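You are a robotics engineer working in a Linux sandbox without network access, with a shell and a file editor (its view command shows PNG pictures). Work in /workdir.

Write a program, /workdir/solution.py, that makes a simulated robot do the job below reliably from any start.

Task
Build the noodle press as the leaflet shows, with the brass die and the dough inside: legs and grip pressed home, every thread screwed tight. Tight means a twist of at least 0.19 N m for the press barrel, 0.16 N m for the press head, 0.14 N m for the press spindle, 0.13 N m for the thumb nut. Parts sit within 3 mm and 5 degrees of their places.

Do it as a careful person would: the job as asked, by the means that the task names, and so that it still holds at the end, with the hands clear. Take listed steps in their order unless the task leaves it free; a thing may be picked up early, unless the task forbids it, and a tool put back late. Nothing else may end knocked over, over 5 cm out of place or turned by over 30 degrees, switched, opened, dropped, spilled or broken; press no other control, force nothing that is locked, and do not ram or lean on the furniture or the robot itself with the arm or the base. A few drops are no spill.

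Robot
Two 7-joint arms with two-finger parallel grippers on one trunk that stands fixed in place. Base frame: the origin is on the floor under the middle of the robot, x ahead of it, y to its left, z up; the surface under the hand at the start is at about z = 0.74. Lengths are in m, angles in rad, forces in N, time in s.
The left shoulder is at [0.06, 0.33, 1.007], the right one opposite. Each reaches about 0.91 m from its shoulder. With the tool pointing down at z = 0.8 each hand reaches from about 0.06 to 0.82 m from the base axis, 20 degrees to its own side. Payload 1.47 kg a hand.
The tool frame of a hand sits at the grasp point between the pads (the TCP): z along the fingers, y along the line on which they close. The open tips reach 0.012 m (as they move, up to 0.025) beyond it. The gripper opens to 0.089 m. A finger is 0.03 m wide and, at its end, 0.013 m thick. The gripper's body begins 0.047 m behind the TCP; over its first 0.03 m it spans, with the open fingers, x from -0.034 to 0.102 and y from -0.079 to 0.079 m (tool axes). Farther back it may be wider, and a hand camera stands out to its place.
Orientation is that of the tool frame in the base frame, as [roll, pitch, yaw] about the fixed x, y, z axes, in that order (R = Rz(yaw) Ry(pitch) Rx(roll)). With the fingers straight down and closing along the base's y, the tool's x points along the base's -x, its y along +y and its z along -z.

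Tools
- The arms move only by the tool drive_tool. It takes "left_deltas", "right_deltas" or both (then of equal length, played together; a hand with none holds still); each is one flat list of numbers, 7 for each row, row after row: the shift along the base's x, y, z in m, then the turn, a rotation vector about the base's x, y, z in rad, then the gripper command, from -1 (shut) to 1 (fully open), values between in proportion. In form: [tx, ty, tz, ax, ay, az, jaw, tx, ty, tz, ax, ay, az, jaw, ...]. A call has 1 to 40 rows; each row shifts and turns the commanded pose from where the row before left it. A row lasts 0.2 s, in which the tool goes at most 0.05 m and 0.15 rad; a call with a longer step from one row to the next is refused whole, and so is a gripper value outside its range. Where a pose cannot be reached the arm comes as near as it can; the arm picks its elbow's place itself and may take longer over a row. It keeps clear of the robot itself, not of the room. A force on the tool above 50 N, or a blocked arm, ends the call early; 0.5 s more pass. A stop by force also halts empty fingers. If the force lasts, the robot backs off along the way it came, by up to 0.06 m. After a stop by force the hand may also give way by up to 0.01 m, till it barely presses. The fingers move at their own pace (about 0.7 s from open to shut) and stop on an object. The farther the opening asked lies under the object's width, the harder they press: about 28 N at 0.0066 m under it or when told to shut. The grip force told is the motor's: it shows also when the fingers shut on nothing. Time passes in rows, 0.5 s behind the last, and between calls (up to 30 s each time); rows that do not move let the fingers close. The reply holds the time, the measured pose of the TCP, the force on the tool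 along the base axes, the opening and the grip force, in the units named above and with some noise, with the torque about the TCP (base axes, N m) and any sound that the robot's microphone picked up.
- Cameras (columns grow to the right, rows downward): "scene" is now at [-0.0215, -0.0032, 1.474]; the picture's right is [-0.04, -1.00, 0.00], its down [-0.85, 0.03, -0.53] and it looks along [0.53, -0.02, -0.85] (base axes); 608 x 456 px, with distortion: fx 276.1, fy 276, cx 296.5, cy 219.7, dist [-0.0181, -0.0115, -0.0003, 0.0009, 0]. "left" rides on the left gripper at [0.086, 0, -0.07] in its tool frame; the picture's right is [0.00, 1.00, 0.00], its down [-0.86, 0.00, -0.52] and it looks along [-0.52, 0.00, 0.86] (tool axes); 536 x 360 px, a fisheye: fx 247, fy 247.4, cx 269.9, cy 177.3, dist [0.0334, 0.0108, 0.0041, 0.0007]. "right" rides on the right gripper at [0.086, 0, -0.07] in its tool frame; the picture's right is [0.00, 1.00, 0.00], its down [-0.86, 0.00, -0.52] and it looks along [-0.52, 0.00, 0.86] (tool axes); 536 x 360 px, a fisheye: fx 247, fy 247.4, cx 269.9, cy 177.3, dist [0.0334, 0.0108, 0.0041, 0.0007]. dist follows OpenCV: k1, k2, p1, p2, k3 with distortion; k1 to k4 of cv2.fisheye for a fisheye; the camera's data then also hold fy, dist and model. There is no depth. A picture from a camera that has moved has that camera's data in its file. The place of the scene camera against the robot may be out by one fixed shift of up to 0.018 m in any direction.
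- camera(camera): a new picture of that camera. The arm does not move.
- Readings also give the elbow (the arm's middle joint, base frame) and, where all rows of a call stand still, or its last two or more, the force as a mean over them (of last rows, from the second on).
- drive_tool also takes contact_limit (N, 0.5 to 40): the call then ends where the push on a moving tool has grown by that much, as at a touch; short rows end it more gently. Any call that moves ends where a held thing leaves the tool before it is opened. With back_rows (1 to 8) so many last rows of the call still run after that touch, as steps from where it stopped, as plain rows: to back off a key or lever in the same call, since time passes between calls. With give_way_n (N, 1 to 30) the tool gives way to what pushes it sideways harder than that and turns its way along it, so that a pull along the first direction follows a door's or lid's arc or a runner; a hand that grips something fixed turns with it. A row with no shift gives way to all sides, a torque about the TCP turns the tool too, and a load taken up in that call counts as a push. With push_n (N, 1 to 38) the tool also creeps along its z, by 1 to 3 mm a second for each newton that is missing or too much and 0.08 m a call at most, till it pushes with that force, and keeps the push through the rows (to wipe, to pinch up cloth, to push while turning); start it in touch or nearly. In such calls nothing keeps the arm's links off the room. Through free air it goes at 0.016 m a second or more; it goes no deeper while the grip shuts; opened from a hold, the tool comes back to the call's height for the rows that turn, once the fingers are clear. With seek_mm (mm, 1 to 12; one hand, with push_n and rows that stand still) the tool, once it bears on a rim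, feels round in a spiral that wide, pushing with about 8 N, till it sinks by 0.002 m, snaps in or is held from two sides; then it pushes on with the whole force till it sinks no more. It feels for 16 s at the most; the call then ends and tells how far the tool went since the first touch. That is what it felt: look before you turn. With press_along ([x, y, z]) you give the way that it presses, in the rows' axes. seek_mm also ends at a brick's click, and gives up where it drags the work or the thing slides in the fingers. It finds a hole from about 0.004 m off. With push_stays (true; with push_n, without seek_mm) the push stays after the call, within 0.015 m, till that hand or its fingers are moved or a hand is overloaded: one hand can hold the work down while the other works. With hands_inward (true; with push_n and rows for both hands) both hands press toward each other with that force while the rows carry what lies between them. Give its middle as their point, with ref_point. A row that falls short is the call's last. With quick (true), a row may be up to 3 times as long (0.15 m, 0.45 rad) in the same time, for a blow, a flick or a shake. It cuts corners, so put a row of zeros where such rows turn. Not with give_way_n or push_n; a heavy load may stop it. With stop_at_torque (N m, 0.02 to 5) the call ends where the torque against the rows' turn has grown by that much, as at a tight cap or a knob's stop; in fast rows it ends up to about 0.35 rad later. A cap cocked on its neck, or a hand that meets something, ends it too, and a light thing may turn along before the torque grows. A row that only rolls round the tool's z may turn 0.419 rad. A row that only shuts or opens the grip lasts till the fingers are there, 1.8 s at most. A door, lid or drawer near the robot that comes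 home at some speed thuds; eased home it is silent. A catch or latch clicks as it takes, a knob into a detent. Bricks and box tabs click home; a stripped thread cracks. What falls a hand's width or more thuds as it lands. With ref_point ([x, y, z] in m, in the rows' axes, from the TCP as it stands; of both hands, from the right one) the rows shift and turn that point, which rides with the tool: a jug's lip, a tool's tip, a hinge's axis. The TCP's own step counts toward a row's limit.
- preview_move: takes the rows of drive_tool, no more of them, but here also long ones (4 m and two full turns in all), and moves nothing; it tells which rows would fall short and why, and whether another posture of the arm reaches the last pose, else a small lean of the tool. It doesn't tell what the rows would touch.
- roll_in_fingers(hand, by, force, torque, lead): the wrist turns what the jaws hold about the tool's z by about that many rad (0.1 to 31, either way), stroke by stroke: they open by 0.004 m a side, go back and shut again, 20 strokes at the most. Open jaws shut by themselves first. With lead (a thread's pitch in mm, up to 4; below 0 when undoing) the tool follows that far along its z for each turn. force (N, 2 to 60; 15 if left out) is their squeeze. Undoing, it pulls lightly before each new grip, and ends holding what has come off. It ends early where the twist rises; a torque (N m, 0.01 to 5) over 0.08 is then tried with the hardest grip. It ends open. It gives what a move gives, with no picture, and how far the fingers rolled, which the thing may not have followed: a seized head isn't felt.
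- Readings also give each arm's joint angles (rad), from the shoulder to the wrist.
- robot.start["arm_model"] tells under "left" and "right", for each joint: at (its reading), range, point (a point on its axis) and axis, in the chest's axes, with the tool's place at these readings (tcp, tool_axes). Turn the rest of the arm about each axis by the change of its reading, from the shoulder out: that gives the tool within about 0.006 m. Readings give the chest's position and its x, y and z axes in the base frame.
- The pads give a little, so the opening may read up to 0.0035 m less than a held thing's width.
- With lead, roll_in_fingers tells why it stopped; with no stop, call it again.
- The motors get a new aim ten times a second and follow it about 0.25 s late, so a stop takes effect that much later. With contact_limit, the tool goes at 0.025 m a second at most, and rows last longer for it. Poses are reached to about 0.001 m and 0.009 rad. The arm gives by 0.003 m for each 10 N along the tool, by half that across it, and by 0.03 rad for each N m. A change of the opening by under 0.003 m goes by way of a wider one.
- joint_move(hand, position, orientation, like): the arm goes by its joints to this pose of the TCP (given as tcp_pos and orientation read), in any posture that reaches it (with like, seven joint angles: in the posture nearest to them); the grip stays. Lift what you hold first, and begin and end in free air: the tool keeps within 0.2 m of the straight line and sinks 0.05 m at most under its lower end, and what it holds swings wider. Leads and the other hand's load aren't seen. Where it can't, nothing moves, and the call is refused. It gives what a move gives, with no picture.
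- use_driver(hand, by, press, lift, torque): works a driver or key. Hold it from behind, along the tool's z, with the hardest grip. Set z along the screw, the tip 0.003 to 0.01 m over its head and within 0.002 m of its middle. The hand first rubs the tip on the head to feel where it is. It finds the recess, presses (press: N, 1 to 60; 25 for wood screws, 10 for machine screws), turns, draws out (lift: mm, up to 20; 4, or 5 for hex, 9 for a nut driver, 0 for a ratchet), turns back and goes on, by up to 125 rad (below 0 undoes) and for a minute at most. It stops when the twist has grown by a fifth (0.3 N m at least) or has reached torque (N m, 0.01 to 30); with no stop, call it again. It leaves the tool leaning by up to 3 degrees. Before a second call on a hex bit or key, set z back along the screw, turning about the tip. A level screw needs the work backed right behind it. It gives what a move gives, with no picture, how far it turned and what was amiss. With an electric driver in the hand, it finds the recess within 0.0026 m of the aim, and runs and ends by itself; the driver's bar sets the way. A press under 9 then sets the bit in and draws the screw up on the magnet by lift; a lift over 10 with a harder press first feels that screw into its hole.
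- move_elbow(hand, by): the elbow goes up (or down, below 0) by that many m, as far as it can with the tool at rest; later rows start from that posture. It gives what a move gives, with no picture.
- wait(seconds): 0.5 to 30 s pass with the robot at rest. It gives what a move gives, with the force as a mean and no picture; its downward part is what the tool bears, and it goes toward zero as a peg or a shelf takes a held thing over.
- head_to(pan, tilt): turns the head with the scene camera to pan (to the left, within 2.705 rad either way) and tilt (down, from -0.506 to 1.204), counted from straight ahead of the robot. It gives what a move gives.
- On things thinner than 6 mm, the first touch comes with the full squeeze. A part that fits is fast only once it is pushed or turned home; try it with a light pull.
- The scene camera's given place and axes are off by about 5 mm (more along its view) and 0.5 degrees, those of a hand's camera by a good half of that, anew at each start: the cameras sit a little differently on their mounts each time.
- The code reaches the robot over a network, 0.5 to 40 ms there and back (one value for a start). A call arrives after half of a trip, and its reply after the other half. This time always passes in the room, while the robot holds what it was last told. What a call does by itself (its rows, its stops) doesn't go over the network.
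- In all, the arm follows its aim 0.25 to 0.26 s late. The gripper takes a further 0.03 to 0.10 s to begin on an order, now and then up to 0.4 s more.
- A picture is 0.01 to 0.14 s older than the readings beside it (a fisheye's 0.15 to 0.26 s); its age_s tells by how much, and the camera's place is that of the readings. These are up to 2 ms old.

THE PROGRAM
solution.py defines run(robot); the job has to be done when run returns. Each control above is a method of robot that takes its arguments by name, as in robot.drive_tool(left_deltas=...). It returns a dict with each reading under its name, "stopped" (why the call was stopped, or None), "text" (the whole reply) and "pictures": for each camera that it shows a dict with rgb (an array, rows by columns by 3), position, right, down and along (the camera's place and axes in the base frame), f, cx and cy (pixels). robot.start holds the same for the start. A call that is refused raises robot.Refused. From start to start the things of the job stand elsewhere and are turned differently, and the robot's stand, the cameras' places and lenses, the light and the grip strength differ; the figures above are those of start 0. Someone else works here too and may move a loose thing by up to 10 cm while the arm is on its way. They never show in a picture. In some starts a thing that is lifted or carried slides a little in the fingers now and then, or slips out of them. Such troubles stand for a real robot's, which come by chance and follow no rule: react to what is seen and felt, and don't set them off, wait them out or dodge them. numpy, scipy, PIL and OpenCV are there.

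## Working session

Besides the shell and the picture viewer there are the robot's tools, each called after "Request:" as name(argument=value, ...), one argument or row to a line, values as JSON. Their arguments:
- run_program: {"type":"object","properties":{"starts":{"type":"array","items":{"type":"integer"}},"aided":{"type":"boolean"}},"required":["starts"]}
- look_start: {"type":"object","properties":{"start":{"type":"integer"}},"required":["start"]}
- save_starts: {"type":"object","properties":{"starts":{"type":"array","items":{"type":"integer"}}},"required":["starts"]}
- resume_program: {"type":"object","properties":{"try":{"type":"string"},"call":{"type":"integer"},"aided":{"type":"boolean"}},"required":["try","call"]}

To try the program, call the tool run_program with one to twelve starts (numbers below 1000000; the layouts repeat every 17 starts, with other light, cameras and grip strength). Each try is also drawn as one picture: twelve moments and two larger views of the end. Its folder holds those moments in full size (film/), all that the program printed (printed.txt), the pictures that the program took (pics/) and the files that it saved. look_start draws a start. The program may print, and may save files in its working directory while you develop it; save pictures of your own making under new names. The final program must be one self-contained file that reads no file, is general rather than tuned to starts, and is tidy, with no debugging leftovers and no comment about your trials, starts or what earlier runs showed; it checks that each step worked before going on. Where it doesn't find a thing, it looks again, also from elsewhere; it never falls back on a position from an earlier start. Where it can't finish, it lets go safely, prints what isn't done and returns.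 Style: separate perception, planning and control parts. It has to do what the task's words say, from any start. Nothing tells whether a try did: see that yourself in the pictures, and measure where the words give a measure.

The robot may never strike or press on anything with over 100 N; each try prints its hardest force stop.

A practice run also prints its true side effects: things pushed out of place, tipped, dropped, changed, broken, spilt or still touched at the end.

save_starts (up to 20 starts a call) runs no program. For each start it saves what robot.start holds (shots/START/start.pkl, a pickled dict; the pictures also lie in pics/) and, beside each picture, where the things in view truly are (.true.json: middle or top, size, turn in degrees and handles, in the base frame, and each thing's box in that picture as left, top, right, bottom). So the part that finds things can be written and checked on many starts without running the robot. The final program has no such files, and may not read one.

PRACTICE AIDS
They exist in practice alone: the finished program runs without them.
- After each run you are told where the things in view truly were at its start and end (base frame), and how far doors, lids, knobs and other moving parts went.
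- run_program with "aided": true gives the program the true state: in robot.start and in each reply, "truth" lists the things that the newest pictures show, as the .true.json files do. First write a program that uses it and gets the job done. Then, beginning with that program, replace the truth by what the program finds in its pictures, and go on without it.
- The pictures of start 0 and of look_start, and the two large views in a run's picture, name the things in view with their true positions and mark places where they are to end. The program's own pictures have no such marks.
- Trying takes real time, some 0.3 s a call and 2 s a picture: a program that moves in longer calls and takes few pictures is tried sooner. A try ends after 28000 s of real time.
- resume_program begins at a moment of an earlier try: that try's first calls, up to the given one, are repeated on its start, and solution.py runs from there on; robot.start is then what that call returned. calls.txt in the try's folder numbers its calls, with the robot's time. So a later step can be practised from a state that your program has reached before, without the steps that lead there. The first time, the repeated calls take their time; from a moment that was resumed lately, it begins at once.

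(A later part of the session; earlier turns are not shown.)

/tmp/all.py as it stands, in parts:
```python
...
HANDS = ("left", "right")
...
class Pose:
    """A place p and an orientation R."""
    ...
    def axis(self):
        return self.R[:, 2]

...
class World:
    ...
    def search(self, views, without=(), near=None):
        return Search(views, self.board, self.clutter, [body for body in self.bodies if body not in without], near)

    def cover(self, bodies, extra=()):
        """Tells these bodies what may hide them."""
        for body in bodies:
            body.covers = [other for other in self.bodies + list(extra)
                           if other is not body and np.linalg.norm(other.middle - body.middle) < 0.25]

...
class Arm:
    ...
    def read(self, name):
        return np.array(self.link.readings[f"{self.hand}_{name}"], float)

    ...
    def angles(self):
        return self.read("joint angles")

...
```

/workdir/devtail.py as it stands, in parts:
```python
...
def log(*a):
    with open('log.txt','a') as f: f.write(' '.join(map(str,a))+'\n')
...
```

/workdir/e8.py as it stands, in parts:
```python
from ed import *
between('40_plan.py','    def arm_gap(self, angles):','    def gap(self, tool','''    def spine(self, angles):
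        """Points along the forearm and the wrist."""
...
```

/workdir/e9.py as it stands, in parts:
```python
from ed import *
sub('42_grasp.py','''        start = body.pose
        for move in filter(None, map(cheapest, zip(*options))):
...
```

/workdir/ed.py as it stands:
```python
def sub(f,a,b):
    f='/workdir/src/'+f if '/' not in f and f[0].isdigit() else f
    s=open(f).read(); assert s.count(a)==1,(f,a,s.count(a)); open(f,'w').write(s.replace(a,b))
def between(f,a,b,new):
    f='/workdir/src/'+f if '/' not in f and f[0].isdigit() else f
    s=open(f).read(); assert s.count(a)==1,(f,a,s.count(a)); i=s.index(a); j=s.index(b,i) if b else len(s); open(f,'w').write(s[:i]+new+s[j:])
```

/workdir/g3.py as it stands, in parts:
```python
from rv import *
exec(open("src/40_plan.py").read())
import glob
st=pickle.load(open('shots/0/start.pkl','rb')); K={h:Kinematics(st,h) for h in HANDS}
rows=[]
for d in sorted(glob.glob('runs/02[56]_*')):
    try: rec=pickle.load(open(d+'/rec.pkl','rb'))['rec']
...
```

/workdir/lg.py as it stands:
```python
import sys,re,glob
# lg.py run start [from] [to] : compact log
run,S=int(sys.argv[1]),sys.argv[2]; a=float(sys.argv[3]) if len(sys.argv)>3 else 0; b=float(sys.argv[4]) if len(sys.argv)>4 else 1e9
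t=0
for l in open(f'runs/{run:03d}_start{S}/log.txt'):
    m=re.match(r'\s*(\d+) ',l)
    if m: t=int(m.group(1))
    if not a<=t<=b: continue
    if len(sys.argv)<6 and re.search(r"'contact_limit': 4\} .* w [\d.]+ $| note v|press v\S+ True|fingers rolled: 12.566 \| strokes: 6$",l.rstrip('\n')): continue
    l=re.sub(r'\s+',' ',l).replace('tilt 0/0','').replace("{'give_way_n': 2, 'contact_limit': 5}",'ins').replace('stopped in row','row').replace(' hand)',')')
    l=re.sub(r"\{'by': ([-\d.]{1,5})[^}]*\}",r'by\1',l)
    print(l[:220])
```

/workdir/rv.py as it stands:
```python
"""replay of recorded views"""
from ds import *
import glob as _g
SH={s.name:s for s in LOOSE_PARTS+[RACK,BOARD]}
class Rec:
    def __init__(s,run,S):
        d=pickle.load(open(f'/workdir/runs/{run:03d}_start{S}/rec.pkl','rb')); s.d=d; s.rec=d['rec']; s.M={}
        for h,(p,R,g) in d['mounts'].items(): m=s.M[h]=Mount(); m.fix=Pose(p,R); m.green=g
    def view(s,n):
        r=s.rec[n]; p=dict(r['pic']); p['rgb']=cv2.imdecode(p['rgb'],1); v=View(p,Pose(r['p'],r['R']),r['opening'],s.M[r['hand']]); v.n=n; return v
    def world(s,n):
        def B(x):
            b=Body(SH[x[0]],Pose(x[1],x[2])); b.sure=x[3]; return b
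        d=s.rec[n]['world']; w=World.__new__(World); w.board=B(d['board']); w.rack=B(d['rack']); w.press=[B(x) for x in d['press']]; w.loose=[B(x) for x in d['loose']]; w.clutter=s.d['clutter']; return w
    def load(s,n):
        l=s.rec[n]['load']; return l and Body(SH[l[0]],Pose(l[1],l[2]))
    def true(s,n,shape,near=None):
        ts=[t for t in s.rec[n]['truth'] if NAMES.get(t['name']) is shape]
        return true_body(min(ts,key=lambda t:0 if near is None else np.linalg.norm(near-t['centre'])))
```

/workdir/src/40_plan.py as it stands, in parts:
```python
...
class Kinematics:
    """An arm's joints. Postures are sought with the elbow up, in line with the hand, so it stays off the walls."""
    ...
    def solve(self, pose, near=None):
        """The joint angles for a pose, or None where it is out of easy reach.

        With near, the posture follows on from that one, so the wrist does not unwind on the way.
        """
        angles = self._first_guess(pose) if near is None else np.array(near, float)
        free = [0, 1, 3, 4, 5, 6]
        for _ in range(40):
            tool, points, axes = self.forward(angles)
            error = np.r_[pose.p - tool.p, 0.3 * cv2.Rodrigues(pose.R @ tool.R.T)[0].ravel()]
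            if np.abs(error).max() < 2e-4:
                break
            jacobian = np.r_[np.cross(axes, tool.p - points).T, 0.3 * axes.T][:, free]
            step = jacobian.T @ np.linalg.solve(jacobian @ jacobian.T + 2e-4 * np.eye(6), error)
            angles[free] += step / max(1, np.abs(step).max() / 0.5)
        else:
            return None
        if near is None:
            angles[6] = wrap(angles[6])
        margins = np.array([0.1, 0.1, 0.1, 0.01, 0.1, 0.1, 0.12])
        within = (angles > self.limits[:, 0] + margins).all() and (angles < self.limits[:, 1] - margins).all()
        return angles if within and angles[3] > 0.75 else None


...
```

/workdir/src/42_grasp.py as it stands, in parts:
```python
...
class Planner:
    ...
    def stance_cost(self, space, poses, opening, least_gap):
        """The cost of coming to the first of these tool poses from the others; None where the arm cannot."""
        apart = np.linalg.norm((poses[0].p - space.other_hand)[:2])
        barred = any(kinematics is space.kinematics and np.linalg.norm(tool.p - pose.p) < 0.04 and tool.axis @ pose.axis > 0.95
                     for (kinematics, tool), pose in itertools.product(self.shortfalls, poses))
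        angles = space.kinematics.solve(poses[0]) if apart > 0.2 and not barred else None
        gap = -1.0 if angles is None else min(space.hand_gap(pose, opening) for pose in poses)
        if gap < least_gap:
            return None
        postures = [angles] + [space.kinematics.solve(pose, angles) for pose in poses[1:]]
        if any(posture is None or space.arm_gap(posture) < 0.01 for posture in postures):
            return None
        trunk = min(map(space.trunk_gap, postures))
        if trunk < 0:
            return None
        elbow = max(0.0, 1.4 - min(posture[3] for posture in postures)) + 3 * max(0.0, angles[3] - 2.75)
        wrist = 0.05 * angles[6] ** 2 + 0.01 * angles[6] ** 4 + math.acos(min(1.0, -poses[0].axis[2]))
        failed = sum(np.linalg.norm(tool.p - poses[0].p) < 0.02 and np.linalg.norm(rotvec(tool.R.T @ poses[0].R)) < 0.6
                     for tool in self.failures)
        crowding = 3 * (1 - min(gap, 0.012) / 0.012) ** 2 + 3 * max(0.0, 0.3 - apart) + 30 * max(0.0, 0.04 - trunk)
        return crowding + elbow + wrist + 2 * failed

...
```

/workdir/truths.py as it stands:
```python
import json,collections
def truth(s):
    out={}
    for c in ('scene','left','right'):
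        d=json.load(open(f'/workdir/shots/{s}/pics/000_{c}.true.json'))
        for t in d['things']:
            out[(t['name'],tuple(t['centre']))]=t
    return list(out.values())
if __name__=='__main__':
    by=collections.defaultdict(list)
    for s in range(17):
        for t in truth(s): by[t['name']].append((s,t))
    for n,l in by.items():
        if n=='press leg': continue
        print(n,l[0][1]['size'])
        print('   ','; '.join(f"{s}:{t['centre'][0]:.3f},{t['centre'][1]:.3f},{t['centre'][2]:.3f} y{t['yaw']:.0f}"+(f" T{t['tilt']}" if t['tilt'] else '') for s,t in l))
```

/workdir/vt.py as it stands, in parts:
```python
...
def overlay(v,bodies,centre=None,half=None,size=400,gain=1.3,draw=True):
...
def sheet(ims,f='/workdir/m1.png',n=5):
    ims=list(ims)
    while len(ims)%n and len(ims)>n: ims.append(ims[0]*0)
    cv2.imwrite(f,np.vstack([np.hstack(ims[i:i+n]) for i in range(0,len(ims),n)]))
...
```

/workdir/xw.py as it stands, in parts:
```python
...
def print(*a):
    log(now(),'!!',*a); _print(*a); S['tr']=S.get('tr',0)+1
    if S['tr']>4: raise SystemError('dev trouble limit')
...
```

```bash
cd /workdir && cat > e10.py <<'E'
from ed import *
sub('40_plan.py','''        return angles if within and angles[3] > 0.75 else None
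''','''        bent = angles[3] > 0.75 and angles[5] > 0.3       # a straight elbow or wrist makes the joints whip round
        return angles if within and bent else None
''')
E
python3 e10.py; export OMP_NUM_THREADS=1 OPENBLAS_NUM_THREADS=1; timeout 570 python3 mock.py 12 11 0 2 3 13 9 1 4 6
```

```text
LAYOUT 12 missing [] survey t 40
   leg[l c-1.2] leg[l c-1.2] leg[l c-1.2] dish[l c0.6] collar[l c-0.7] brass die[r c1.0] barrel[r c-1.2] dough[r c0.7] piston[r c1.1] head[r c-1.2] spindle[l c-1.1] crank[l c0.7] thumb nut[r* c1.2 l15 d2,r c-1.1]44s grip[r c-1.2]
   robot s 430 cpu 66
LAYOUT 11 missing [] survey t 40
   leg[l c-1.2] leg[l c-1.1] leg[l c-1.2] dish[l c0.7] collar[l c-0.7] brass die[r c1.2] barrel[r c-1.2] dough[r c1.2] piston[r c1.1] head[r c-1.2] spindle[l c-1.2] crank[r* c2.3 l-15 d10,r c0.4]7s thumb nut[l* c3.6 l45,r c-1.1]22s grip[r c-1.2]
   robot s 456 cpu 57
LAYOUT 0 missing [] survey t 40
   leg[l c-1.2] leg[l c-1.2] leg[l c-1.2] dish[l c0.6] collar[l c-0.7] brass die[r c0.9] barrel[r c-0.8] dough[r c0.7] piston[r c1.1] head[r c-1.2] spindle[l c-1.2] crank[l c0.9] thumb nut[r c-1.1] grip[r* c0.7 l-15 d6,r c-1.2]19s
   robot s 432 cpu 46
LAYOUT 2 missing [] survey t 40
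   leg[l c-1.2] leg[l c-1.2] leg[l c-1.2] dish[l c0.6] collar[l c-0.7] brass die[r c0.9] barrel[r c-1.2] dough[r c0.7] piston[r c1.1] head[r c-1.2] spindle[l c-1.2] crank[l c1.6] thumb nut[r* c3.1 l60 d4,l c-1.1]13s grip[r c-0.8]
   robot s 439 cpu 39
LAYOUT 3 missing [] survey t 40
   leg[l c-1.2] leg[l c-1.2] leg[l c-1.2] dish[l c0.6] collar[l c-0.7] brass die[r c0.9] barrel[l c-1.2] dough[r c0.7] piston[r c1.8] head[r c-1.2] spindle[l c-1.2] crank[r* c1.9 l-15,r c0.6] thumb nut[r c-0.3] grip[r* c1.0 l-90 d2 aside lying,l* c2.1 l-45 d-2,l c-0.8]22s
   robot s 481 cpu 51
LAYOUT 13 missing [] survey t 40
   leg[l c-1.2] leg[l c-1.2] leg[l c-1.2] dish[l c0.6] collar[l c-0.7] brass die[r c0.9] barrel[r c-1.0] dough[r c0.7] piston[r c1.1] head[r c-1.2] spindle[l c-1.1] crank[r c1.4] thumb nut[r c-1.1] grip[r* c0.4 l-90 d8 aside lying,l* c2.4 l-45 d-2,l c-1.2]48s
   robot s 452 cpu 74
LAYOUT 9 missing [] survey t 38
   leg[l c-1.2] leg[l c-1.2] leg[l c-1.1] dish[l c0.7] collar[l c-0.7] brass die[r c1.1] barrel[l c-1.0] dough[r c1.3] piston[l c1.4] head[r c-0.8] spindle[l c-1.2] crank[l c0.8] thumb nut[r* c-1.1,l c-1.1]13s grip[l c-1.2]
   robot s 446 cpu 39
LAYOUT 1 missing [] survey t 40
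   leg[l c-1.2] leg[l c-1.2] leg[l c-1.2] dish[l c0.6] collar[l c-0.7] brass die[r c0.9] barrel[l c-1.2] dough[r c0.7] piston[r c1.4] head[r c-1.2] spindle[l c-1.2] crank[r* c-0.8 aside,r c0.4]34s thumb nut[l c0.3 d-6] grip[r c-0.6 d-2]
   robot s 440 cpu 58
LAYOUT 4 missing [] survey t 40
   leg[l c-1.2] leg[l c-1.2] leg[l c-1.2] dish[l c0.6] collar[l c-0.7] brass die[r c0.9] barrel[r* c-0.2 l-15 d10,r c-1.2]14s dough[r c0.8] piston[r* c0.3 l-15 d6,r c1.1]14s head[r c-1.2] spindle[l c-0.6] crank[l c1.3] thumb nut[r c-1.0] grip[r c-1.2]
   robot s 448 cpu 46
LAYOUT 6 missing [] survey t 40
   leg[l c-1.2] leg[l c-1.2] leg[l c-1.2] dish[l c0.6] collar[l c-0.7] brass die[r c1.2] barrel[r c-1.1] dough[l c0.8] piston[r c1.3] head[r c-1.0] spindle[l c-1.1] crank[l c1.8 d-4] thumb nut[r* c1.5 l-30,r c-0.6]12s grip[r c-0.8]
   robot s 437 cpu 36
```

```bash
cd /workdir && cat > g6.py <<'E'
from rv import *
exec(open("src/40_plan.py").read().replace("and angles[5] > 0.3",""))
import glob
st=pickle.load(open('shots/0/start.pkl','rb')); K={h:Kinematics(st,h) for h in HANDS}
rows=[]
for d in sorted(glob.glob('runs/02[56]_*')):
    try: rec=pickle.load(open(d+'/rec.pkl','rb'))['rec']
    except Exception: continue
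    for n,r in enumerate(rec):
        k=K[r['hand']]; q=k.solve(Pose(r['p'],r['R']))
        if q is None: continue
        rows.append((q[5],d[5:],n,r['hand'],r['where'][-1],r['p'].round(2),r['R'][:,2].round(2),q.round(2)))
for r in sorted(rows,key=lambda r:r[0])[:16]: print(*r[1:])
E
export OMP_NUM_THREADS=1 OPENBLAS_NUM_THREADS=1; python3 g6.py
```

```text
025_start20 64 right bring_over [ 0.51 -0.07  0.81] [ 0.75  0.43 -0.5 ] [ 0.53  0.64  0.    2.58  0.01 -1.12 -0.01]
025_start19 59 right bring_over [ 0.54 -0.01  0.8 ] [ 0.75  0.43 -0.5 ] [ 0.64  0.7   0.    2.38  0.12 -0.98 -0.01]
025_start30 87 right bring_over [ 0.61 -0.12  0.81] [ 0.75  0.43 -0.5 ] [ 0.24  0.7   0.    2.32 -0.31 -0.94  0.05]
025_start26 29 left fit [0.47 0.14 0.82] [ 0.41 -0.11 -0.91] [ 0.33  0.07  0.    2.61 -0.83  0.04 -0.68]
025_start26 28 left bring_over [0.48 0.13 0.82] [ 0.4  -0.11 -0.91] [ 0.34  0.11  0.    2.57 -0.77  0.04 -0.74]
025_start30 27 left approach [0.43 0.32 0.81] [ 0.4   0.11 -0.91] [-0.12 -0.11  0.    2.8  -1.19  0.06 -0.25]
025_start23 79 right approach [ 0.3  -0.21  0.79] [ 0.51  0.08 -0.86] [ 0.29 -0.36  0.    3.02 -2.21  0.08 -0.45]
026_start50 29 left fit [0.41 0.09 0.82] [ 0.44 -0.12 -0.89] [ 0.49  0.02  0.    2.62 -1.24  0.11 -0.12]
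026_start50 27 left approach [0.43 0.39 0.81] [ 0.36  0.21 -0.91] [-0.28 -0.12  0.    2.8  -1.17  0.11 -0.19]
026_start50 28 left bring_over [0.43 0.08 0.82] [ 0.41 -0.11 -0.91] [ 0.5   0.07  0.    2.59 -1.01  0.12 -0.35]
025_start30 86 right approach [ 0.61 -0.12  0.81] [ 0.37  0.21 -0.9 ] [0.39 0.43 0.   2.15 0.43 0.14 2.6 ]
025_start26 27 left approach [0.43 0.42 0.81] [ 0.3   0.3  -0.91] [-0.29 -0.08  0.    2.74 -1.11  0.22 -0.01]
025_start21 28 left bring_over [0.43 0.02 0.82] [ 0.42 -0.01 -0.91] [ 0.72  0.17  0.    2.41 -0.9   0.36 -0.03]
026_start32 32 left bring_over [0.33 0.07 0.82] [ 0.41 -0.   -0.91] [ 0.81 -0.11  0.    2.74 -0.98  0.37  0.14]
026_start29 28 left bring_over [0.42 0.02 0.82] [ 0.42  0.   -0.91] [ 0.75  0.17  0.    2.4  -0.88  0.38 -0.02]
025_start21 29 left fit [0.41 0.02 0.82] [ 0.47 -0.   -0.88] [ 0.76  0.13  0.    2.44 -1.04  0.38  0.13]
```

```bash
cd /workdir && cat > e10.py <<'E'
from ed import *
sub('40_plan.py','''        bent = angles[3] > 0.75 and angles[5] > 0.3       # a straight elbow or wrist makes the joints whip round
        return angles if within and bent else None
''','''        return angles if within and angles[3] > 0.75 else None
''')
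sub('42_grasp.py','''        wrist = 0.05 * angles[6] ** 2 + 0.01 * angles[6] ** 4 + math.acos(min(1.0, -poses[0].axis[2]))
''','''        wrist = sum(0.05 * angles[[4, 6]] ** 2 + 0.01 * angles[[4, 6]] ** 4) + math.acos(min(1.0, -poses[0].axis[2]))
''')
E
python3 e10.py; export OMP_NUM_THREADS=1 OPENBLAS_NUM_THREADS=1; timeout 570 python3 mock.py 12 11 0 2 3 13 4 6
```

```text
LAYOUT 12 missing [] survey t 40
   leg[l c-1.2] leg[l c-1.2] leg[l c-1.2] dish[l c0.7] collar[l c-0.7] brass die[r c1.0] barrel[r c-1.2] dough[r c0.7] piston[r c1.1] head[r c-1.2] spindle[l c-1.1] crank[l c0.7] thumb nut[l* c1.3 l30,l c-1.1]51s grip[r c-1.2]
   robot s 429 cpu 72
LAYOUT 11 missing [] survey t 40
   leg[l c-1.2] leg[l c-1.1] leg[l c-1.2] dish[l c0.7] collar[l c-0.7] brass die[r c1.2] barrel[r c-1.2] dough[r c1.2] piston[r c1.1] head[r c-1.2] spindle[l c-1.2] crank[r* c2.3 l-15 d10,r c0.4]7s thumb nut[l* c3.1 l45,l c-1.1]23s BAD22 grip[r c-1.2]
   robot s 456 cpu 52
LAYOUT 0 missing [] survey t 40
   leg[l c-1.2] leg[l c-1.2] leg[l c-1.2] dish[l c0.7] collar[l c-0.7] brass die[r c0.9] barrel[r c-0.8] dough[r c0.7] piston[r c1.1] head[r c-1.2] spindle[l c-1.2] crank[l c0.9] thumb nut[r c-1.1] grip[r* c0.7 l-15 d6,r c-1.2]15s
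   robot s 432 cpu 36
LAYOUT 2 missing [] survey t 40
   leg[l c-1.2] leg[l c-1.2] leg[l c-1.2] dish[l c0.7] collar[l c-0.7] brass die[r c0.9] barrel[r c-1.2] dough[r c0.7] piston[r c1.1] head[r c-1.2] spindle[l c-1.2] crank[l c1.6] thumb nut[r* c2.7 l60 d4,r c-1.1]12s grip[r c-0.8]
   robot s 435 cpu 34
LAYOUT 3 missing [] survey t 40
   leg[l c-1.2] leg[l c-1.2] leg[l c-1.2] dish[l c0.7] collar[l c-0.7] brass die[r c0.9] barrel[l c-1.2] dough[r c0.7] piston[r c1.8] head[r c-1.2] spindle[l c-1.2] crank[r* c1.9 l-15,r c0.6] thumb nut[r c-0.3] grip[r* c1.1 l-90 d2 aside lying,r* c1.2 l60 d2,r c-1.2]37s
   robot s 478 cpu 65
LAYOUT 13 missing [] survey t 40
   leg[l c-1.2] leg[l c-1.2] leg[l c-1.2] dish[l c0.7] collar[l c-0.7] brass die[r c0.9] barrel[r c-1.0] dough[r c0.7] piston[r c1.1] head[r c-1.2] spindle[l c-1.1] crank[r c1.4] thumb nut[r c-1.1] grip[r* c0.4 l-90 d8 aside lying,r* c1.7 l-45 d-2,r c-1.2]46s
   robot s 450 cpu 74
LAYOUT 4 missing [] survey t 40
   leg[l c-1.2] leg[l c-1.2] leg[l c-1.2] dish[l c0.7] collar[l c-0.7] brass die[r c0.9] barrel[r c0.2] dough[r c0.8] piston[r* c0.3 l-15 d6,r c1.1]11s head[r c-1.2] spindle[l c-0.6] crank[l c1.3] thumb nut[r c-1.0] grip[r c-1.2]
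   robot s 431 cpu 28
LAYOUT 6 missing [] survey t 40
   leg[l c-1.2] leg[l c-1.2] leg[l c-1.2] dish[l c0.7] collar[l c-0.7] brass die[r c1.2] barrel[r c-1.1] dough[l c0.8] piston[r c1.3] head[r c-1.0] spindle[l c-1.1] crank[l c1.9 d-4] thumb nut[r* c1.4 l15,r c-0.6]29s grip[r c-0.8]
   robot s 437 cpu 49
```

```bash
cd /workdir && cat > an.py <<'E'
import sys,re,glob
run=int(sys.argv[1])
for d in sorted(glob.glob(f'runs/{run:03d}_*')):
    if len(sys.argv)>2 and d.split('start')[1] not in sys.argv[2:]: continue
    print('##',d); name=''
    try: L=open(d+'/log.txt').read().split('\n')
    except: continue
    for l in L:
        l=re.sub(r'\s+',' ',l)
        m=re.search(r'== (.*?) (left|right) (\w+)',l)
        if m: name=m.group(1)
        big=False
        e=re.search(r'(fitted|confirm|press|turn) v.*err\[([^\]]*)\]',l)
        if e and max(abs(float(x)) for x in e.group(2).split())>1.8: big=True
        t=re.search(r'fitted.* tilt \d+/(\d+)',l)
        if t and int(t.group(1))>3 and name!='crank': big=True
        if big or re.search(r'!!|False|seek_mm|heard: (?!snap|click)|RELAY|out of reach|FIND v(?!0)|END|Traceback|force',l.replace("'force'",'')) or 'SLID' in l and name!='dish':
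            print('  ',name,'|',l[:190])
E
python3 an.py 26 27 28 32 34 41 50
```

```text
## runs/026_start27
   leg |  159 fitted v23 leg s0.85 shown 85 dz-2.5 tilt1 err[ 0.4 0.9 -2.6] tilt 1/0
   leg |  184 fitted v26 leg s0.87 shown 82 dz-2.7 tilt1 err[ 0.1 0.8 -2.8] tilt 1/0
   collar |  226 confirm v33 collar False s0.78 err[-76.6 -19.7 0.5] tilt 0/0 dyaw -0.1
   collar |  238 FIND v34,35,36 ['collar'] -> 1
   dough |  420 FIND v48,49,50 ['piston'] -> 1
   grip |  1017 press v70 True s0.70 err[-0.5 2. -0.1] tilt 0/0 dyaw -0.4
   grip | 1020 !! The noodle press is built.
   grip | END 1020 real 1967
## runs/026_start28
   leg |  131 #55 drive l {'push_n': 8, 'seek_mm': 3, 'press_along': [0, 0, -1]} p [0.2795, -0.0277, 0.8116] F [-0.9, -0.2, -0.3] w 0.0174 the left tool went since the first touch: [0.0001, 0.0003, -
   leg |  134 fitted v20 leg s0.71 shown 87 dz-2.5 tilt0 err[ 0.1 0.5 -2.6] tilt 0/0
   barrel |  283 #148 drive r {'push_n': 8, 'seek_mm': 3, 'press_along': [0, 0, -1]} p [0.3512, -0.0348, 0.9126] F [-0.4, 1.2, -2.8] w 0.0536 the right tool went since the first touch: [-0.0027, -0.0002
   piston |  405 held v42 s0.70 [-5.8 0.4 2.8] [ 0. -3.9 0. ] nom err[1.1 0.5 0.3] tilt 0/0 SLID err[-3.4 -1.5 -2.6] tilt 4/0
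   piston |  414 #188 drive r {'push_n': 8, 'seek_mm': 3, 'press_along': [0, 0, -1]} p [0.3498, -0.0365, 0.9411] F [0.6, 0.6, -1.0] w 0.016 the right tool went since the first touch: [-0.0054, -0.0018, 
   crank |  726 #247 == crank right RELAY c2.3 lean-15 depth10 aside0 [ 0.295 -0.264 0.765] -> [ 0.515 -0.085 0.759] real 1482
   crank |  799 #274 drive l {'push_n': 8, 'seek_mm': 3, 'press_along': [0, 0, -1]} p [0.345, -0.0349, 1.0166] F [-2.4, -0.1, 6.9] w 0.0221 the left tool went since the first touch: [0.0005, -0.0009, -
   crank |  826 FIND v57,58,59 ['thumb nut'] -> 1
   thumb nut |  826 #290 == thumb nut left RELAY c1.6 lean30 depth-2 aside0 [ 0.275 -0.186 0.752] -> [ 0.5 -0.111 0.75 ] real 1681
   grip | 1102 !! The noodle press is built.
   grip | END 1102 real 2274
## runs/026_start32
   leg |  153 #70 drive l {'push_n': 8, 'seek_mm': 3, 'press_along': [0, 0, -1]} p [0.3434, 0.0081, 0.812] F [1.2, 1.3, 0.4] w 0.0172 the left tool went since the first touch: [-0.0001, 0.0001, -0.00
   leg |  182 fitted v26 leg s0.82 shown 85 dz-1.8 tilt0 err[-0.2 0.2 -1.9] tilt 0/0
   dish |  188 confirm v27 dish False s0.82 err[-49. 28.8 -0.3] tilt 0/0
   dish |  201 FIND v28,29,30 ['dish'] -> 1
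   collar |  257 #127 drive l {'push_n': 8, 'seek_mm': 3, 'press_along': [0, 0, -1]} p [0.379, 0.0701, 0.8664] F [1.4, 0.5, -2.2] w 0.0537 the left tool went since the first touch: [-0.0014, 0.001, -0.0
   collar |  271 FIND v37,38,39 ['brass die'] -> 1
   brass die |  313 FIND v43,44,45 ['barrel'] -> 1
   grip | 1040 !! The noodle press is built.
   grip | END 1040 real 1995
## runs/026_start34
   leg |  134 fitted v20 leg s0.80 shown 85 dz-1.9 tilt0 err[-0.1 0.4 -2. ] tilt 0/0
   collar |  216 confirm v30 collar False s0.73 err[ 14.6 -67.6 0.5] tilt 0/0 dyaw -1.3
   collar |  228 FIND v31,32,33 ['collar'] -> 1
   collar |  258 #126 drive l {'push_n': 8, 'seek_mm': 3, 'press_along': [0, 0, -1]} p [0.4314, -0.0248, 0.8779] F [1.3, -1.2, -1.5] w 0.0545 the left tool went since the first touch: [0.0018, 0.0044, -
   collar |  260 held v36 s0.48 [-1.1 -0. -0.4] [-0.5 12.1 -1.4] nom err[ 0.1 -0.2 1.4] tilt 0/6 dyaw -5.8 SLID err[-0.4 0.7 1.8] tilt 12/6 dyaw -3.9
   collar |  275 #132 drive l {'push_n': 8, 'seek_mm': 3, 'press_along': [0, 0, -1]} p [0.4306, -0.0318, 0.8689] F [0.7, -0.6, -2.2] w 0.0541 the left tool went since the first touch: [-0.0034, 0.0041, 
   barrel |  336 #164 drive r {'push_n': 8, 'seek_mm': 3, 'press_along': [0, 0, -1]} p [0.429, -0.0298, 0.9133] F [-0.7, -1.1, -1.0] w 0.0548 the right tool went since the first touch: [0.0001, 0.0013, 
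   piston |  455 #198 drive r {} p [0.4137, -0.3958, 0.9793] F [0.8, 2.6, -0.4] w 0.0 heard: thud | stopped in row 10 (right hand): the held thing left the tool
   piston |  455 !! Fitting the piston: the piston slipped out of the fingers.
   piston |  466 FIND v47,48,49 ['piston'] -> 1
   spindle |  622 #256 drive l {'push_n': 8, 'seek_mm': 3, 'press_along': [0, 0, -1]} p [0.4272, -0.0288, 1.0063] F [2.2, -2.4, -1.5] w 0.0268 the left tool went since the first touch: [-0.0025, 0.0008, 
   spindle |  832 FIND v61,62,63 ['crank'] -> 1
   grip | 1072 #329 == grip right RELAY c0.7 lean-15 depth6 aside0 [ 0.268 -0.347 0.757] -> [ 0.539 -0.15 0.75 ] real 2115
   grip | 1127 !! The noodle press is built.
   grip | END 1127 real 2205
## runs/026_start41
   spindle |  546 #231 drive l {'push_n': 8, 'seek_mm': 3, 'press_along': [0, 0, -1]} p [0.3484, 0.0068, 1.0034] F [-0.3, 1.0, 0.6] w 0.0273 the left tool went since the first touch: [-0.0015, 0.002, -0.
   grip |  988 !! The noodle press is built.
   grip | END 988 real 1934
## runs/026_start50
   leg |  156 fitted v23 leg s0.86 shown 92 dz-1.8 tilt0 err[-0.3 -0.1 -1.9] tilt 0/0
   grip |  986 !! The noodle press is built.
   grip | END 986 real 2047
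```

```bash
cd /workdir && python3 lg.py 26 34 225 345 all; echo; python3 lg.py 26 32 235 262 all; echo; python3 lg.py 26 28 268 290 all; python3 lg.py 26 28 785 805 all;  python3 lg.py 26 34 600 625 all
```

```text
 228 FIND v31,32,33 ['collar'] -> 1 
 collar s0.56 [0.466 0.226 0.758] sure err[-0.3 0. 0.5]  dyaw -5.2 
 228 #114 == collar left final c-0.7 lean0 depth0 aside0 [0.466 0.226 0.758] -> [ 0.43 -0.03 0.837] real 522 
 234 confirm v34 collar True s0.56 err[-0.1 0.6 0.5]  dyaw -5.0 
 237 #119 drive l {'contact_limit': 4} p [0.465, 0.2263, 0.7817] F [-1.2, 0.7, -0.3] w 0.0671 
 239 closed w54.5 grip [1.2 0. 0. ] 
 244 held v35 s0.52 [ 0. -0.1 -0.5] [-0.4 0.3 -0.7] nom err[ 0.3 -0.5 0.3] tilt 0/1 dyaw -5.8 
 244 press v35 True s0.75 err[ 0.2 -0.2 -0.1]  dyaw 0.0 
 247 #125 drive l ins p [0.4294, -0.029, 0.883] F [1.0, 0.1, -2.0] w 0.0545 row 6 (left): touch 
 258 #126 drive l {'push_n': 8, 'seek_mm': 3, 'press_along': [0, 0, -1]} p [0.4314, -0.0248, 0.8779] F [1.3, -1.2, -1.5] w 0.0545 the left tool went since the first touch: [0.0018, 0.0044, -0.0046] | row 4 (left): it san
 260 held v36 s0.48 [-1.1 -0. -0.4] [-0.5 12.1 -1.4] nom err[ 0.1 -0.2 1.4] tilt 0/6 dyaw -5.8 SLID err[-0.4 0.7 1.8] tilt 12/6 dyaw -3.9 
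 260 press v36 True s0.75 err[ 0.1 0.1 -0.1]  dyaw 0.2 
 264 #131 drive l ins p [0.4335, -0.0357, 0.8857] F [-0.5, -0.3, -2.1] w 0.0545 row 4 (left): touch 
 275 #132 drive l {'push_n': 8, 'seek_mm': 3, 'press_along': [0, 0, -1]} p [0.4306, -0.0318, 0.8689] F [0.7, -0.6, -2.2] w 0.0541 the left tool went since the first touch: [-0.0034, 0.0041, -0.0159] | row 4 (left): it sa
 277 press v37 True s0.68 err[-0.2 0.2 -0.1]  dyaw 0.2 
 277 fitted v37 collar s0.61 shown 480 dz-0.1 tilt0 err[ 0.6 -0.5 -0.1]  dyaw -5.2 
 277 #135 == brass die right final c0.9 lean0 depth0 aside0 [ 0.592 -0.306 0.759] -> [ 0.43 -0.03 0.844] real 628 
 289 confirm v38 brass die True s0.63 err[ 0.2 -0. -0. ]  
 292 #142 drive r {'contact_limit': 4} p [0.5897, -0.307, 0.7837] F [1.0, 0.4, -0.4] w 0.0608 
 293 closed w47.2 grip [ 1.5 0. -0.4] 
 300 held v39 s0.73 [-0.4 -0.2 0.3] [-0. -0.8 -0. ] nom err[ 0.2 0.2 -0.1]  
 300 press v39 True s0.56 err[-0.5 0.3 -0.1]  dyaw -0.3 
 303 #148 drive r ins p [0.429, -0.0307, 0.8779] F [-0.2, 0.6, 0.9] w 0.0472 row 10 (right): touch 
 306 press v40 True s0.50 err[-0.5 0.5 -0.1]  dyaw -0.1 
 306 fitted v40 brass die s0.66 shown 180 dz-0.6 tilt1 err[ 0.2 -0.4 -0.5] tilt 1/0 
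 306 #151 == barrel right final c-0.8 lean0 depth0 aside0 [ 0.343 -0.327 0.787] -> [ 0.429 -0.03 0.851] real 671 
 311 confirm v41 barrel True s0.67 err[ 0.2 -0.2 0.5]  
 315 #157 drive r {'contact_limit': 4} p [0.3429, -0.3269, 0.8136] F [-0.8, 0.6, 0.3] w 0.067 
 317 closed w54.8 grip [ 1.7 0. -0.8] 
 322 held v42 s0.63 [-0.4 0.1 -0.3] [-0.1 -0.5 -0. ] nom err[0.5 0.3 0. ]  
 322 press v42 True s0.49 err[-0.3 0.1 -0.1]  dyaw 0.5 
 326 #163 drive r ins p [0.429, -0.031, 0.9162] F [0.4, 0.1, -2.8] w 0.0548 row 10 (right): touch 
 336 #164 drive r {'push_n': 8, 'seek_mm': 3, 'press_along': [0, 0, -1]} p [0.429, -0.0298, 0.9133] F [-0.7, -1.1, -1.0] w 0.0548 the right tool went since the first touch: [0.0001, 0.0013, -0.0028] | row 4 (right): it s

 239 held v35 s0.75 [-0.1 0.3 -0.3] [ 0. -0. -0.2] nom err[-0.1 -0.1 0.2]  dyaw -0.1 
 239 press v35 True s0.76 err[ 0.2 -0.3 -0.1]  dyaw 0.1 
 242 #126 drive l ins p [0.3799, 0.0691, 0.8714] F [1.1, 0.9, -3.6] w 0.0541 row 10 (left): touch 
 257 #127 drive l {'push_n': 8, 'seek_mm': 3, 'press_along': [0, 0, -1]} p [0.379, 0.0701, 0.8664] F [1.4, 0.5, -2.2] w 0.0537 the left tool went since the first touch: [-0.0014, 0.001, -0.0012] | row 4 (left): it sank a
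 259 press v36 True s0.69 err[-0.2 -0.3 -0.1]  dyaw 0.2 
 259 fitted v36 collar s0.60 shown 505 dz0.6 tilt1 err[ 0.4 -0.5 0.6] tilt 1/0 dyaw -1.4 

 269 #141 drive r {'contact_limit': 4} p [0.5166, -0.1795, 0.8133] F [0.2, -0.8, -0.6] w 0.0671 
 270 closed w53.6 grip [-0.8 0. -0.8] 
 275 held v37 s0.67 [ 0.7 0.4 -0.9] [-0.1 -0.7 -0. ] nom err[-0.4 -0.8 0.2]  
 275 press v37 True s0.72 err[-0.1 -0.1 -0.1]  dyaw 1.0 
 279 #147 drive r ins p [0.353, -0.0357, 0.9164] F [-0.6, 0.5, -2.1] w 0.0536 row 11 (right): touch 
 283 #148 drive r {'push_n': 8, 'seek_mm': 3, 'press_along': [0, 0, -1]} p [0.3512, -0.0348, 0.9126] F [-0.4, 1.2, -2.8] w 0.0536 the right tool went since the first touch: [-0.0027, -0.0002, -0.0032] | row 4 (right): it
 799 #274 drive l {'push_n': 8, 'seek_mm': 3, 'press_along': [0, 0, -1]} p [0.345, -0.0349, 1.0166] F [-2.4, -0.1, 6.9] w 0.0221 the left tool went since the first touch: [0.0005, -0.0009, -0.0003] 
 802 press v56 True s0.68 err[-0.4 -0.9 -0.1]  dyaw 0.8 
 802 fitted v56 crank s0.71 shown 167 dz-2.5 tilt8 err[0.1 0.5 0.1] tilt 8/10 dyaw 0.2 
 601 confirm v55 spindle True s0.63 err[ 0.1 -0.1 0.5]  dyaw 43.4 
 606 #249 drive l {'contact_limit': 4} p [0.3017, 0.0761, 0.8276] F [0.5, 0.4, 0.0] w 0.0462 
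 607 closed w27.1 grip [0.2 0. 0.8] 
 612 held v56 s0.62 [ 2.1 -0.1 1. ] [-0.3 1.4 -0.2] nom err[-0.4 0.5 1.4]  dyaw 44.8 
 612 press v56 True s0.72 err[ 0. -0.1 -0.1]  dyaw 3.8 
 615 #255 drive l ins p [0.43, -0.0299, 1.0192] F [-1.1, 1.6, 0.2] w 0.0268 row 7 (left): touch 
 622 #256 drive l {'push_n': 8, 'seek_mm': 3, 'press_along': [0, 0, -1]} p [0.4272, -0.0288, 1.0063] F [2.2, -2.4, -1.5] w 0.0268 the left tool went since the first touch: [-0.0025, 0.0008, 0.0003] | row 4 (left): it san
```

```bash
cd /workdir && sed -n 10,40p vt.py; cat > g7.py <<'E'
from rv import *
ims=[]
for S,n in ((28,42),(27,None),(41,None),(50,None)):
    R=Rec(26,S)
    n=n or [i for i,r in enumerate(R.rec) if r['load'] and r['load'][0]=='piston'][0]
    v=R.view(n); b=R.load(n); R.world(n).cover([b])
    ims+= [overlay(v,[b],size=400,draw=False),overlay(v,[b],size=400)]
sheet(ims,4)
E
export OMP_NUM_THREADS=1 OPENBLAS_NUM_THREADS=1; python3 g7.py
```

```text
    v=View(p,Pose(),opening,mount); v.tool=v.given@CAMPOSE.inverse(); v.name=f; return v
def overlay(v,bodies,centre=None,half=None,size=400,gain=1.3,draw=True):
    b=bodies[0]; c=v.project(b.middle if centre is None else np.array(centre))
    if half is None:
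        pp=v.project(b.points()); half=max(12,np.abs(pp-c).max()*1.15)
    s=size/(2*half)
    M=np.array([[-s,0,size/2+s*c[0]],[0,-s,size/2+s*c[1]]])
    im=cv2.warpAffine(np.clip(v.rgb[:,:,::-1]*gain,0,255).astype(np.uint8),M,(size,size),flags=cv2.INTER_CUBIC)
    for b in bodies if draw else ():
        pts=b.outline(v)[0]
        for q in v.project(b.pose.apply(pts))@M[:,:2].T+M[:,2]:
            cv2.circle(im,(int(q[0]*16),int(q[1]*16)),12,(255,0,255),-1,cv2.LINE_AA,4)
    return im
def sheet(ims,f='/workdir/m1.png',n=5):
    ims=list(ims)
    while len(ims)%n and len(ims)>n: ims.append(ims[0]*0)
    cv2.imwrite(f,np.vstack([np.hstack(ims[i:i+n]) for i in range(0,len(ims),n)]))
def tune(pairs,reach=1.2):
    """per circle: suggested radius and height changes from the residuals of (body,view) pairs"""
    acc={}
    sh=pairs[0][0].shape
    names=[]
    for si,so in enumerate(sh.solids):
        if isinstance(so,Lathe): names+=[(f'L({r*1e3:.1f},{z*1e3:.1f})',so.at) for (r,z),w in zip(so.outline,so.weights) if w]
        else: names+=[(None,None)]*12
    fl=sh.samples()[4]
    for b,v in pairs:
        o=b.outline(v)
        if len(o[0])<4: continue
        m=Match(v,b,o,reach); sl=m.slopes@b.pose.R
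        for i,n in enumerate(m.numbers):Traceback (most recent call last):
  File "/workdir/g7.py", line 8, in <module>
    sheet(ims,4)
    ~~~~~^^^^^^^
  File "/workdir/vt.py", line 26, in sheet
    cv2.imwrite(f,np.vstack([np.hstack(ims[i:i+n]) for i in range(0,len(ims),n)]))
    ~~~~~~~~~~~^^^^^^^^^^^^^^^^^^^^^^^^^^^^^^^^^^^^^^^^^^^^^^^^^^^^^^^^^^^^^^^^^^^
cv2.error: OpenCV(4.12.0) :-1: error: (-5:Bad argument) in function 'imwrite'
> Overload resolution failed:
>  - Expected 'filename' to be a str or path-like object
>  - Expected 'filename' to be a str or path-like object
```

```bash
cd /workdir; wc -l src/*.py; ls runs | tail -12; cat mk.sh; cat xw.py; cat devtail.py
```

```text
   102 src/00_head.py
   285 src/10_models.py
   294 src/20_vision.py
    62 src/30_table.py
   248 src/32_search.py
   183 src/34_world.py
   143 src/40_plan.py
   347 src/42_grasp.py
   170 src/50_arm.py
   438 src/60_build.py
  2272 total
025_start30
025_start31
026_start22
026_start25
026_start27
026_start28
026_start29
026_start32
026_start34
026_start36
026_start41
026_start50
#!/bin/bash
# mk.sh experiment.py : sources + dev helpers + experiment
cd /workdir; cat src/*.py devtail.py "$@" > solution.py; python3 -m py_compile solution.py && date
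# ---- logging wrapper
REC=[]; TRUTH={}; S=dict(b=None,n=0)
def now(): return '%4.0f'%S['b'].link.readings['time']
def note_truth(r):
    for t in r.get('truth') or ():
        k=t['name']
        if k=='press leg':
            old=[u for u in TRUTH.get(k,[]) if np.linalg.norm(np.array(u['centre'])-t['centre'])>0.02]; TRUTH[k]=(old+[t])[-5:]
        else: TRUTH[k]=[t]
def vs(body,pose=None):
    pose=pose or body.pose; sh=body.shape
    ts=[t for k,l in TRUTH.items() if NAMES.get(k) is sh for t in l]
    if not ts: return ''
    def err(t):
        yaw=math.radians(t['yaw'])+math.pi/2*(sh in (BASE,COLLAR))
        if sh is COLLAR: return pose.p-(np.array(t['centre'])-yaw_turn(yaw)@((sh.low+sh.high)/2))
        return pose.apply((sh.low+sh.high)/2)-t['centre']
    t=min(ts,key=lambda t:np.linalg.norm(err(t))); s=f"err{(err(t)*1e3).round(1)} tilt {math.degrees(pose.tilt):.0f}/{t['tilt']}"
    if sh.period: s+=f" dyaw {math.degrees(wrap(pose.yaw-math.radians(t['yaw'])-math.pi/2*(sh in (BASE,COLLAR)),sh.period)):.1f}"
    return s
def snap(b): return (b.shape.name,b.pose.p.copy(),b.pose.R.copy(),b.sure)
def wsnap():
    w=S['b'].world
    return w and dict(board=snap(w.board),rack=snap(w.rack),press=[snap(b) for b in w.press],loose=[snap(b) for b in w.loose])
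def dump():
    w=S['b'].world
    pickle.dump(dict(rec=REC,clutter=w and w.clutter,mounts={a.hand:(a.mount.fix.p,a.mount.fix.R,a.mount.green) for a in S['b'].arms}),open('rec.pkl','wb'))
def wrapm(cls,name,after=None,before=None):
    f=getattr(cls,name)
    def g(*a,**k):
        if before: before(*a,**k)
        r=f(*a,**k)
        if after: after(r,*a,**k)
        return r
    setattr(cls,name,g)
def after_call(r,link,control,**k):
    S['n']+=1; note_truth(r)
    if r.get('time',0)>S.get('limit',1700): raise SystemError('dev time limit')
    if control=='camera': S['pic']=r['pictures'][k['camera']]; return
    h=k.get('hand') or ('left' if 'left_deltas' in k else 'right'); o={x:y for x,y in k.items() if x not in('left_deltas','right_deltas','hand','position','orientation','like')}
    txt=' | '.join(x for x in said(r).split(' | ') if x.strip())
    if o or txt: log('     ',now(),'#%d'%S['n'],control[:5],h[0],o,'p',np.array(r[h+'_tcp_pos']).round(4).tolist(),'F',r[h+'_contact_force'],'w',r[h+'_opening'],txt.replace('the force on the tool changed by as much as was asked','touch')[:230])
wrapm(Link,'call',after_call)
def after_look(v,arm):
    v.n=len(REC); p=dict(S['pic']); p['rgb']=cv2.imencode('.png',p['rgb'])[1]
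    REC.append(dict(hand=arm.hand,pic=p,p=v.tool.p,R=v.tool.R,opening=v.opening,truth=[t for l in TRUTH.values() for t in l],world=wsnap(),load=arm.load and (arm.load.shape.name,arm.load_pose.p,arm.load_pose.R),time=S['b'].link.readings['time'],where=[f.name for f in traceback.extract_stack()[-7:-2]]))
wrapm(Arm,'look',after_look)
N=lambda views:'v'+','.join(str(v.n) for v in views) if len(views)<5 else f'v{views[0].n}..{views[-1].n}'
def after_find(r,s,shapes):
    log('  ',now(),'FIND',N(s.views),[x.name for x in shapes] if len(shapes)<5 else len(shapes),'->',len(r))
    for b in r:
        if len(r)<5 or not b.sure: log('       ',b.shape.name,'s%.2f'%b.support,b.middle,'sure' if b.sure else '',vs(b))
wrapm(Search,'find',after_find)
wrapm(World,'confirm',lambda r,w,b,v:(len(v)<5 or not r) and log('  ',now(),'confirm',N(v),b.shape.name,r,'s%.2f'%b.support,vs(b)))
wrapm(World,'locate_press',lambda r,w,v,h=():log('  ',now(),'press',N(v),r,'s%.2f'%w.press[0].support,vs(w.press[0])))
wrapm(World,'measure_fitted',lambda r,w,b,st,v:log('  ',now(),'fitted',N(v),b.shape.name,'s%.2f shown %.0f'%(r.support,r.shown),'dz%.1f'%((r.middle-b.middle)[2]*1e3),'tilt%.0f'%math.degrees(r.pose.tilt),vs(r)))
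wrapm(World,'measure_turn',lambda r,w,b,v,o:log('  ',now(),'turn',N(v),b.shape.name,vs(b)))
def dpose(a,b): return '%s %s'%(((a.p-b.p)*1e3).round(1),np.degrees(rotvec(a.R@b.R.T)).round(1))
_mg=measure_grip; _bf=best_fit
def best_fit(*a,**k):
    r=_bf(*a,**k); S.setdefault('fits',[]).append(r); return r
def measure_grip(body,grip,view,keen):
    S['fits']=[]; g=_mg(body,grip,view,keen); f=max(S['fits'],key=lambda f:f.support)
    log('  ',now(),'held',N([view]),'s%.2f'%f.support,dpose(view.tool.inverse()@f.pose,grip),'nom',vs(Body(body.shape,view.tool@grip)),*(('SLID',vs(Body(body.shape,view.tool@g))) if g is not grip else ()))
    return g
wrapm(World,'calibrate',lambda r,w,v,*a:log('  ',now(),'cal',*[f"{(a.mount.fix.p*1e3).round(1)}" for a in S['b'].arms],vs(w.press[0])))
def before_approach(b,m):
    g=m.grasp; log(now(),'#%d'%S['n'],'==',m.body.shape.name,m.arm.hand,'final' if m.final else 'RELAY','c%.1f'%m.cost,'lean%.0f'%math.degrees(g.lean),'depth%.0f aside%.0f'%(g.kind[3]*1e3,g.kind[4]*1e3),m.body.middle,'->',m.target.p,'real %.0f'%(time.time()-T0))
wrapm(Builder,'approach',None,before_approach)
wrapm(Builder,'close_on',lambda r,b,m:log('  ',now(),'closed w%.1f'%(m.arm.opening*1e3),'grip',((m.arm.grip.p-m.grasp.tool.inverse().p)*1e3).round(1)))
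wrapm(Builder,'carry_out',lambda *a:dump())
_print=print
def print(*a):
    log(now(),'!!',*a); _print(*a); S['tr']=S.get('tr',0)+1
    if S['tr']>4: raise SystemError('dev trouble limit')
def run(robot):
    S['b']=b=Builder(robot); note_truth(robot.start)
    try: b.build()
    except Exception: log(traceback.format_exc()); _print('CRASH')
    finally: dump(); log('END',now(),'real %.0f'%(time.time()-T0))
# ---- dev helpers
import time,pickle,traceback,os,json
T0=time.time()
np.set_printoptions(precision=3,suppress=True,linewidth=200)
def log(*a):
    with open('log.txt','a') as f: f.write(' '.join(map(str,a))+'\n')
NAMES={'press base':BASE,'noodle dish':DISH,'three-armed collar':COLLAR,'brass die':DIE,'rice dough':DOUGH,'piston':PISTON,'crank':CRANK,'press leg':LEG,'press barrel':BARREL,'press head':HEAD,'press spindle':SPINDLE,'thumb nut':NUT,'wooden grip':GRIP,'steel die':STEEL_DIE}
def said(l):
    return ' | '.join(x.split('; the commanded')[0] for x in l['text'].split('\n') if not x.startswith(('time','left_','right_','chest','head pan','left joints','right joints')))
```

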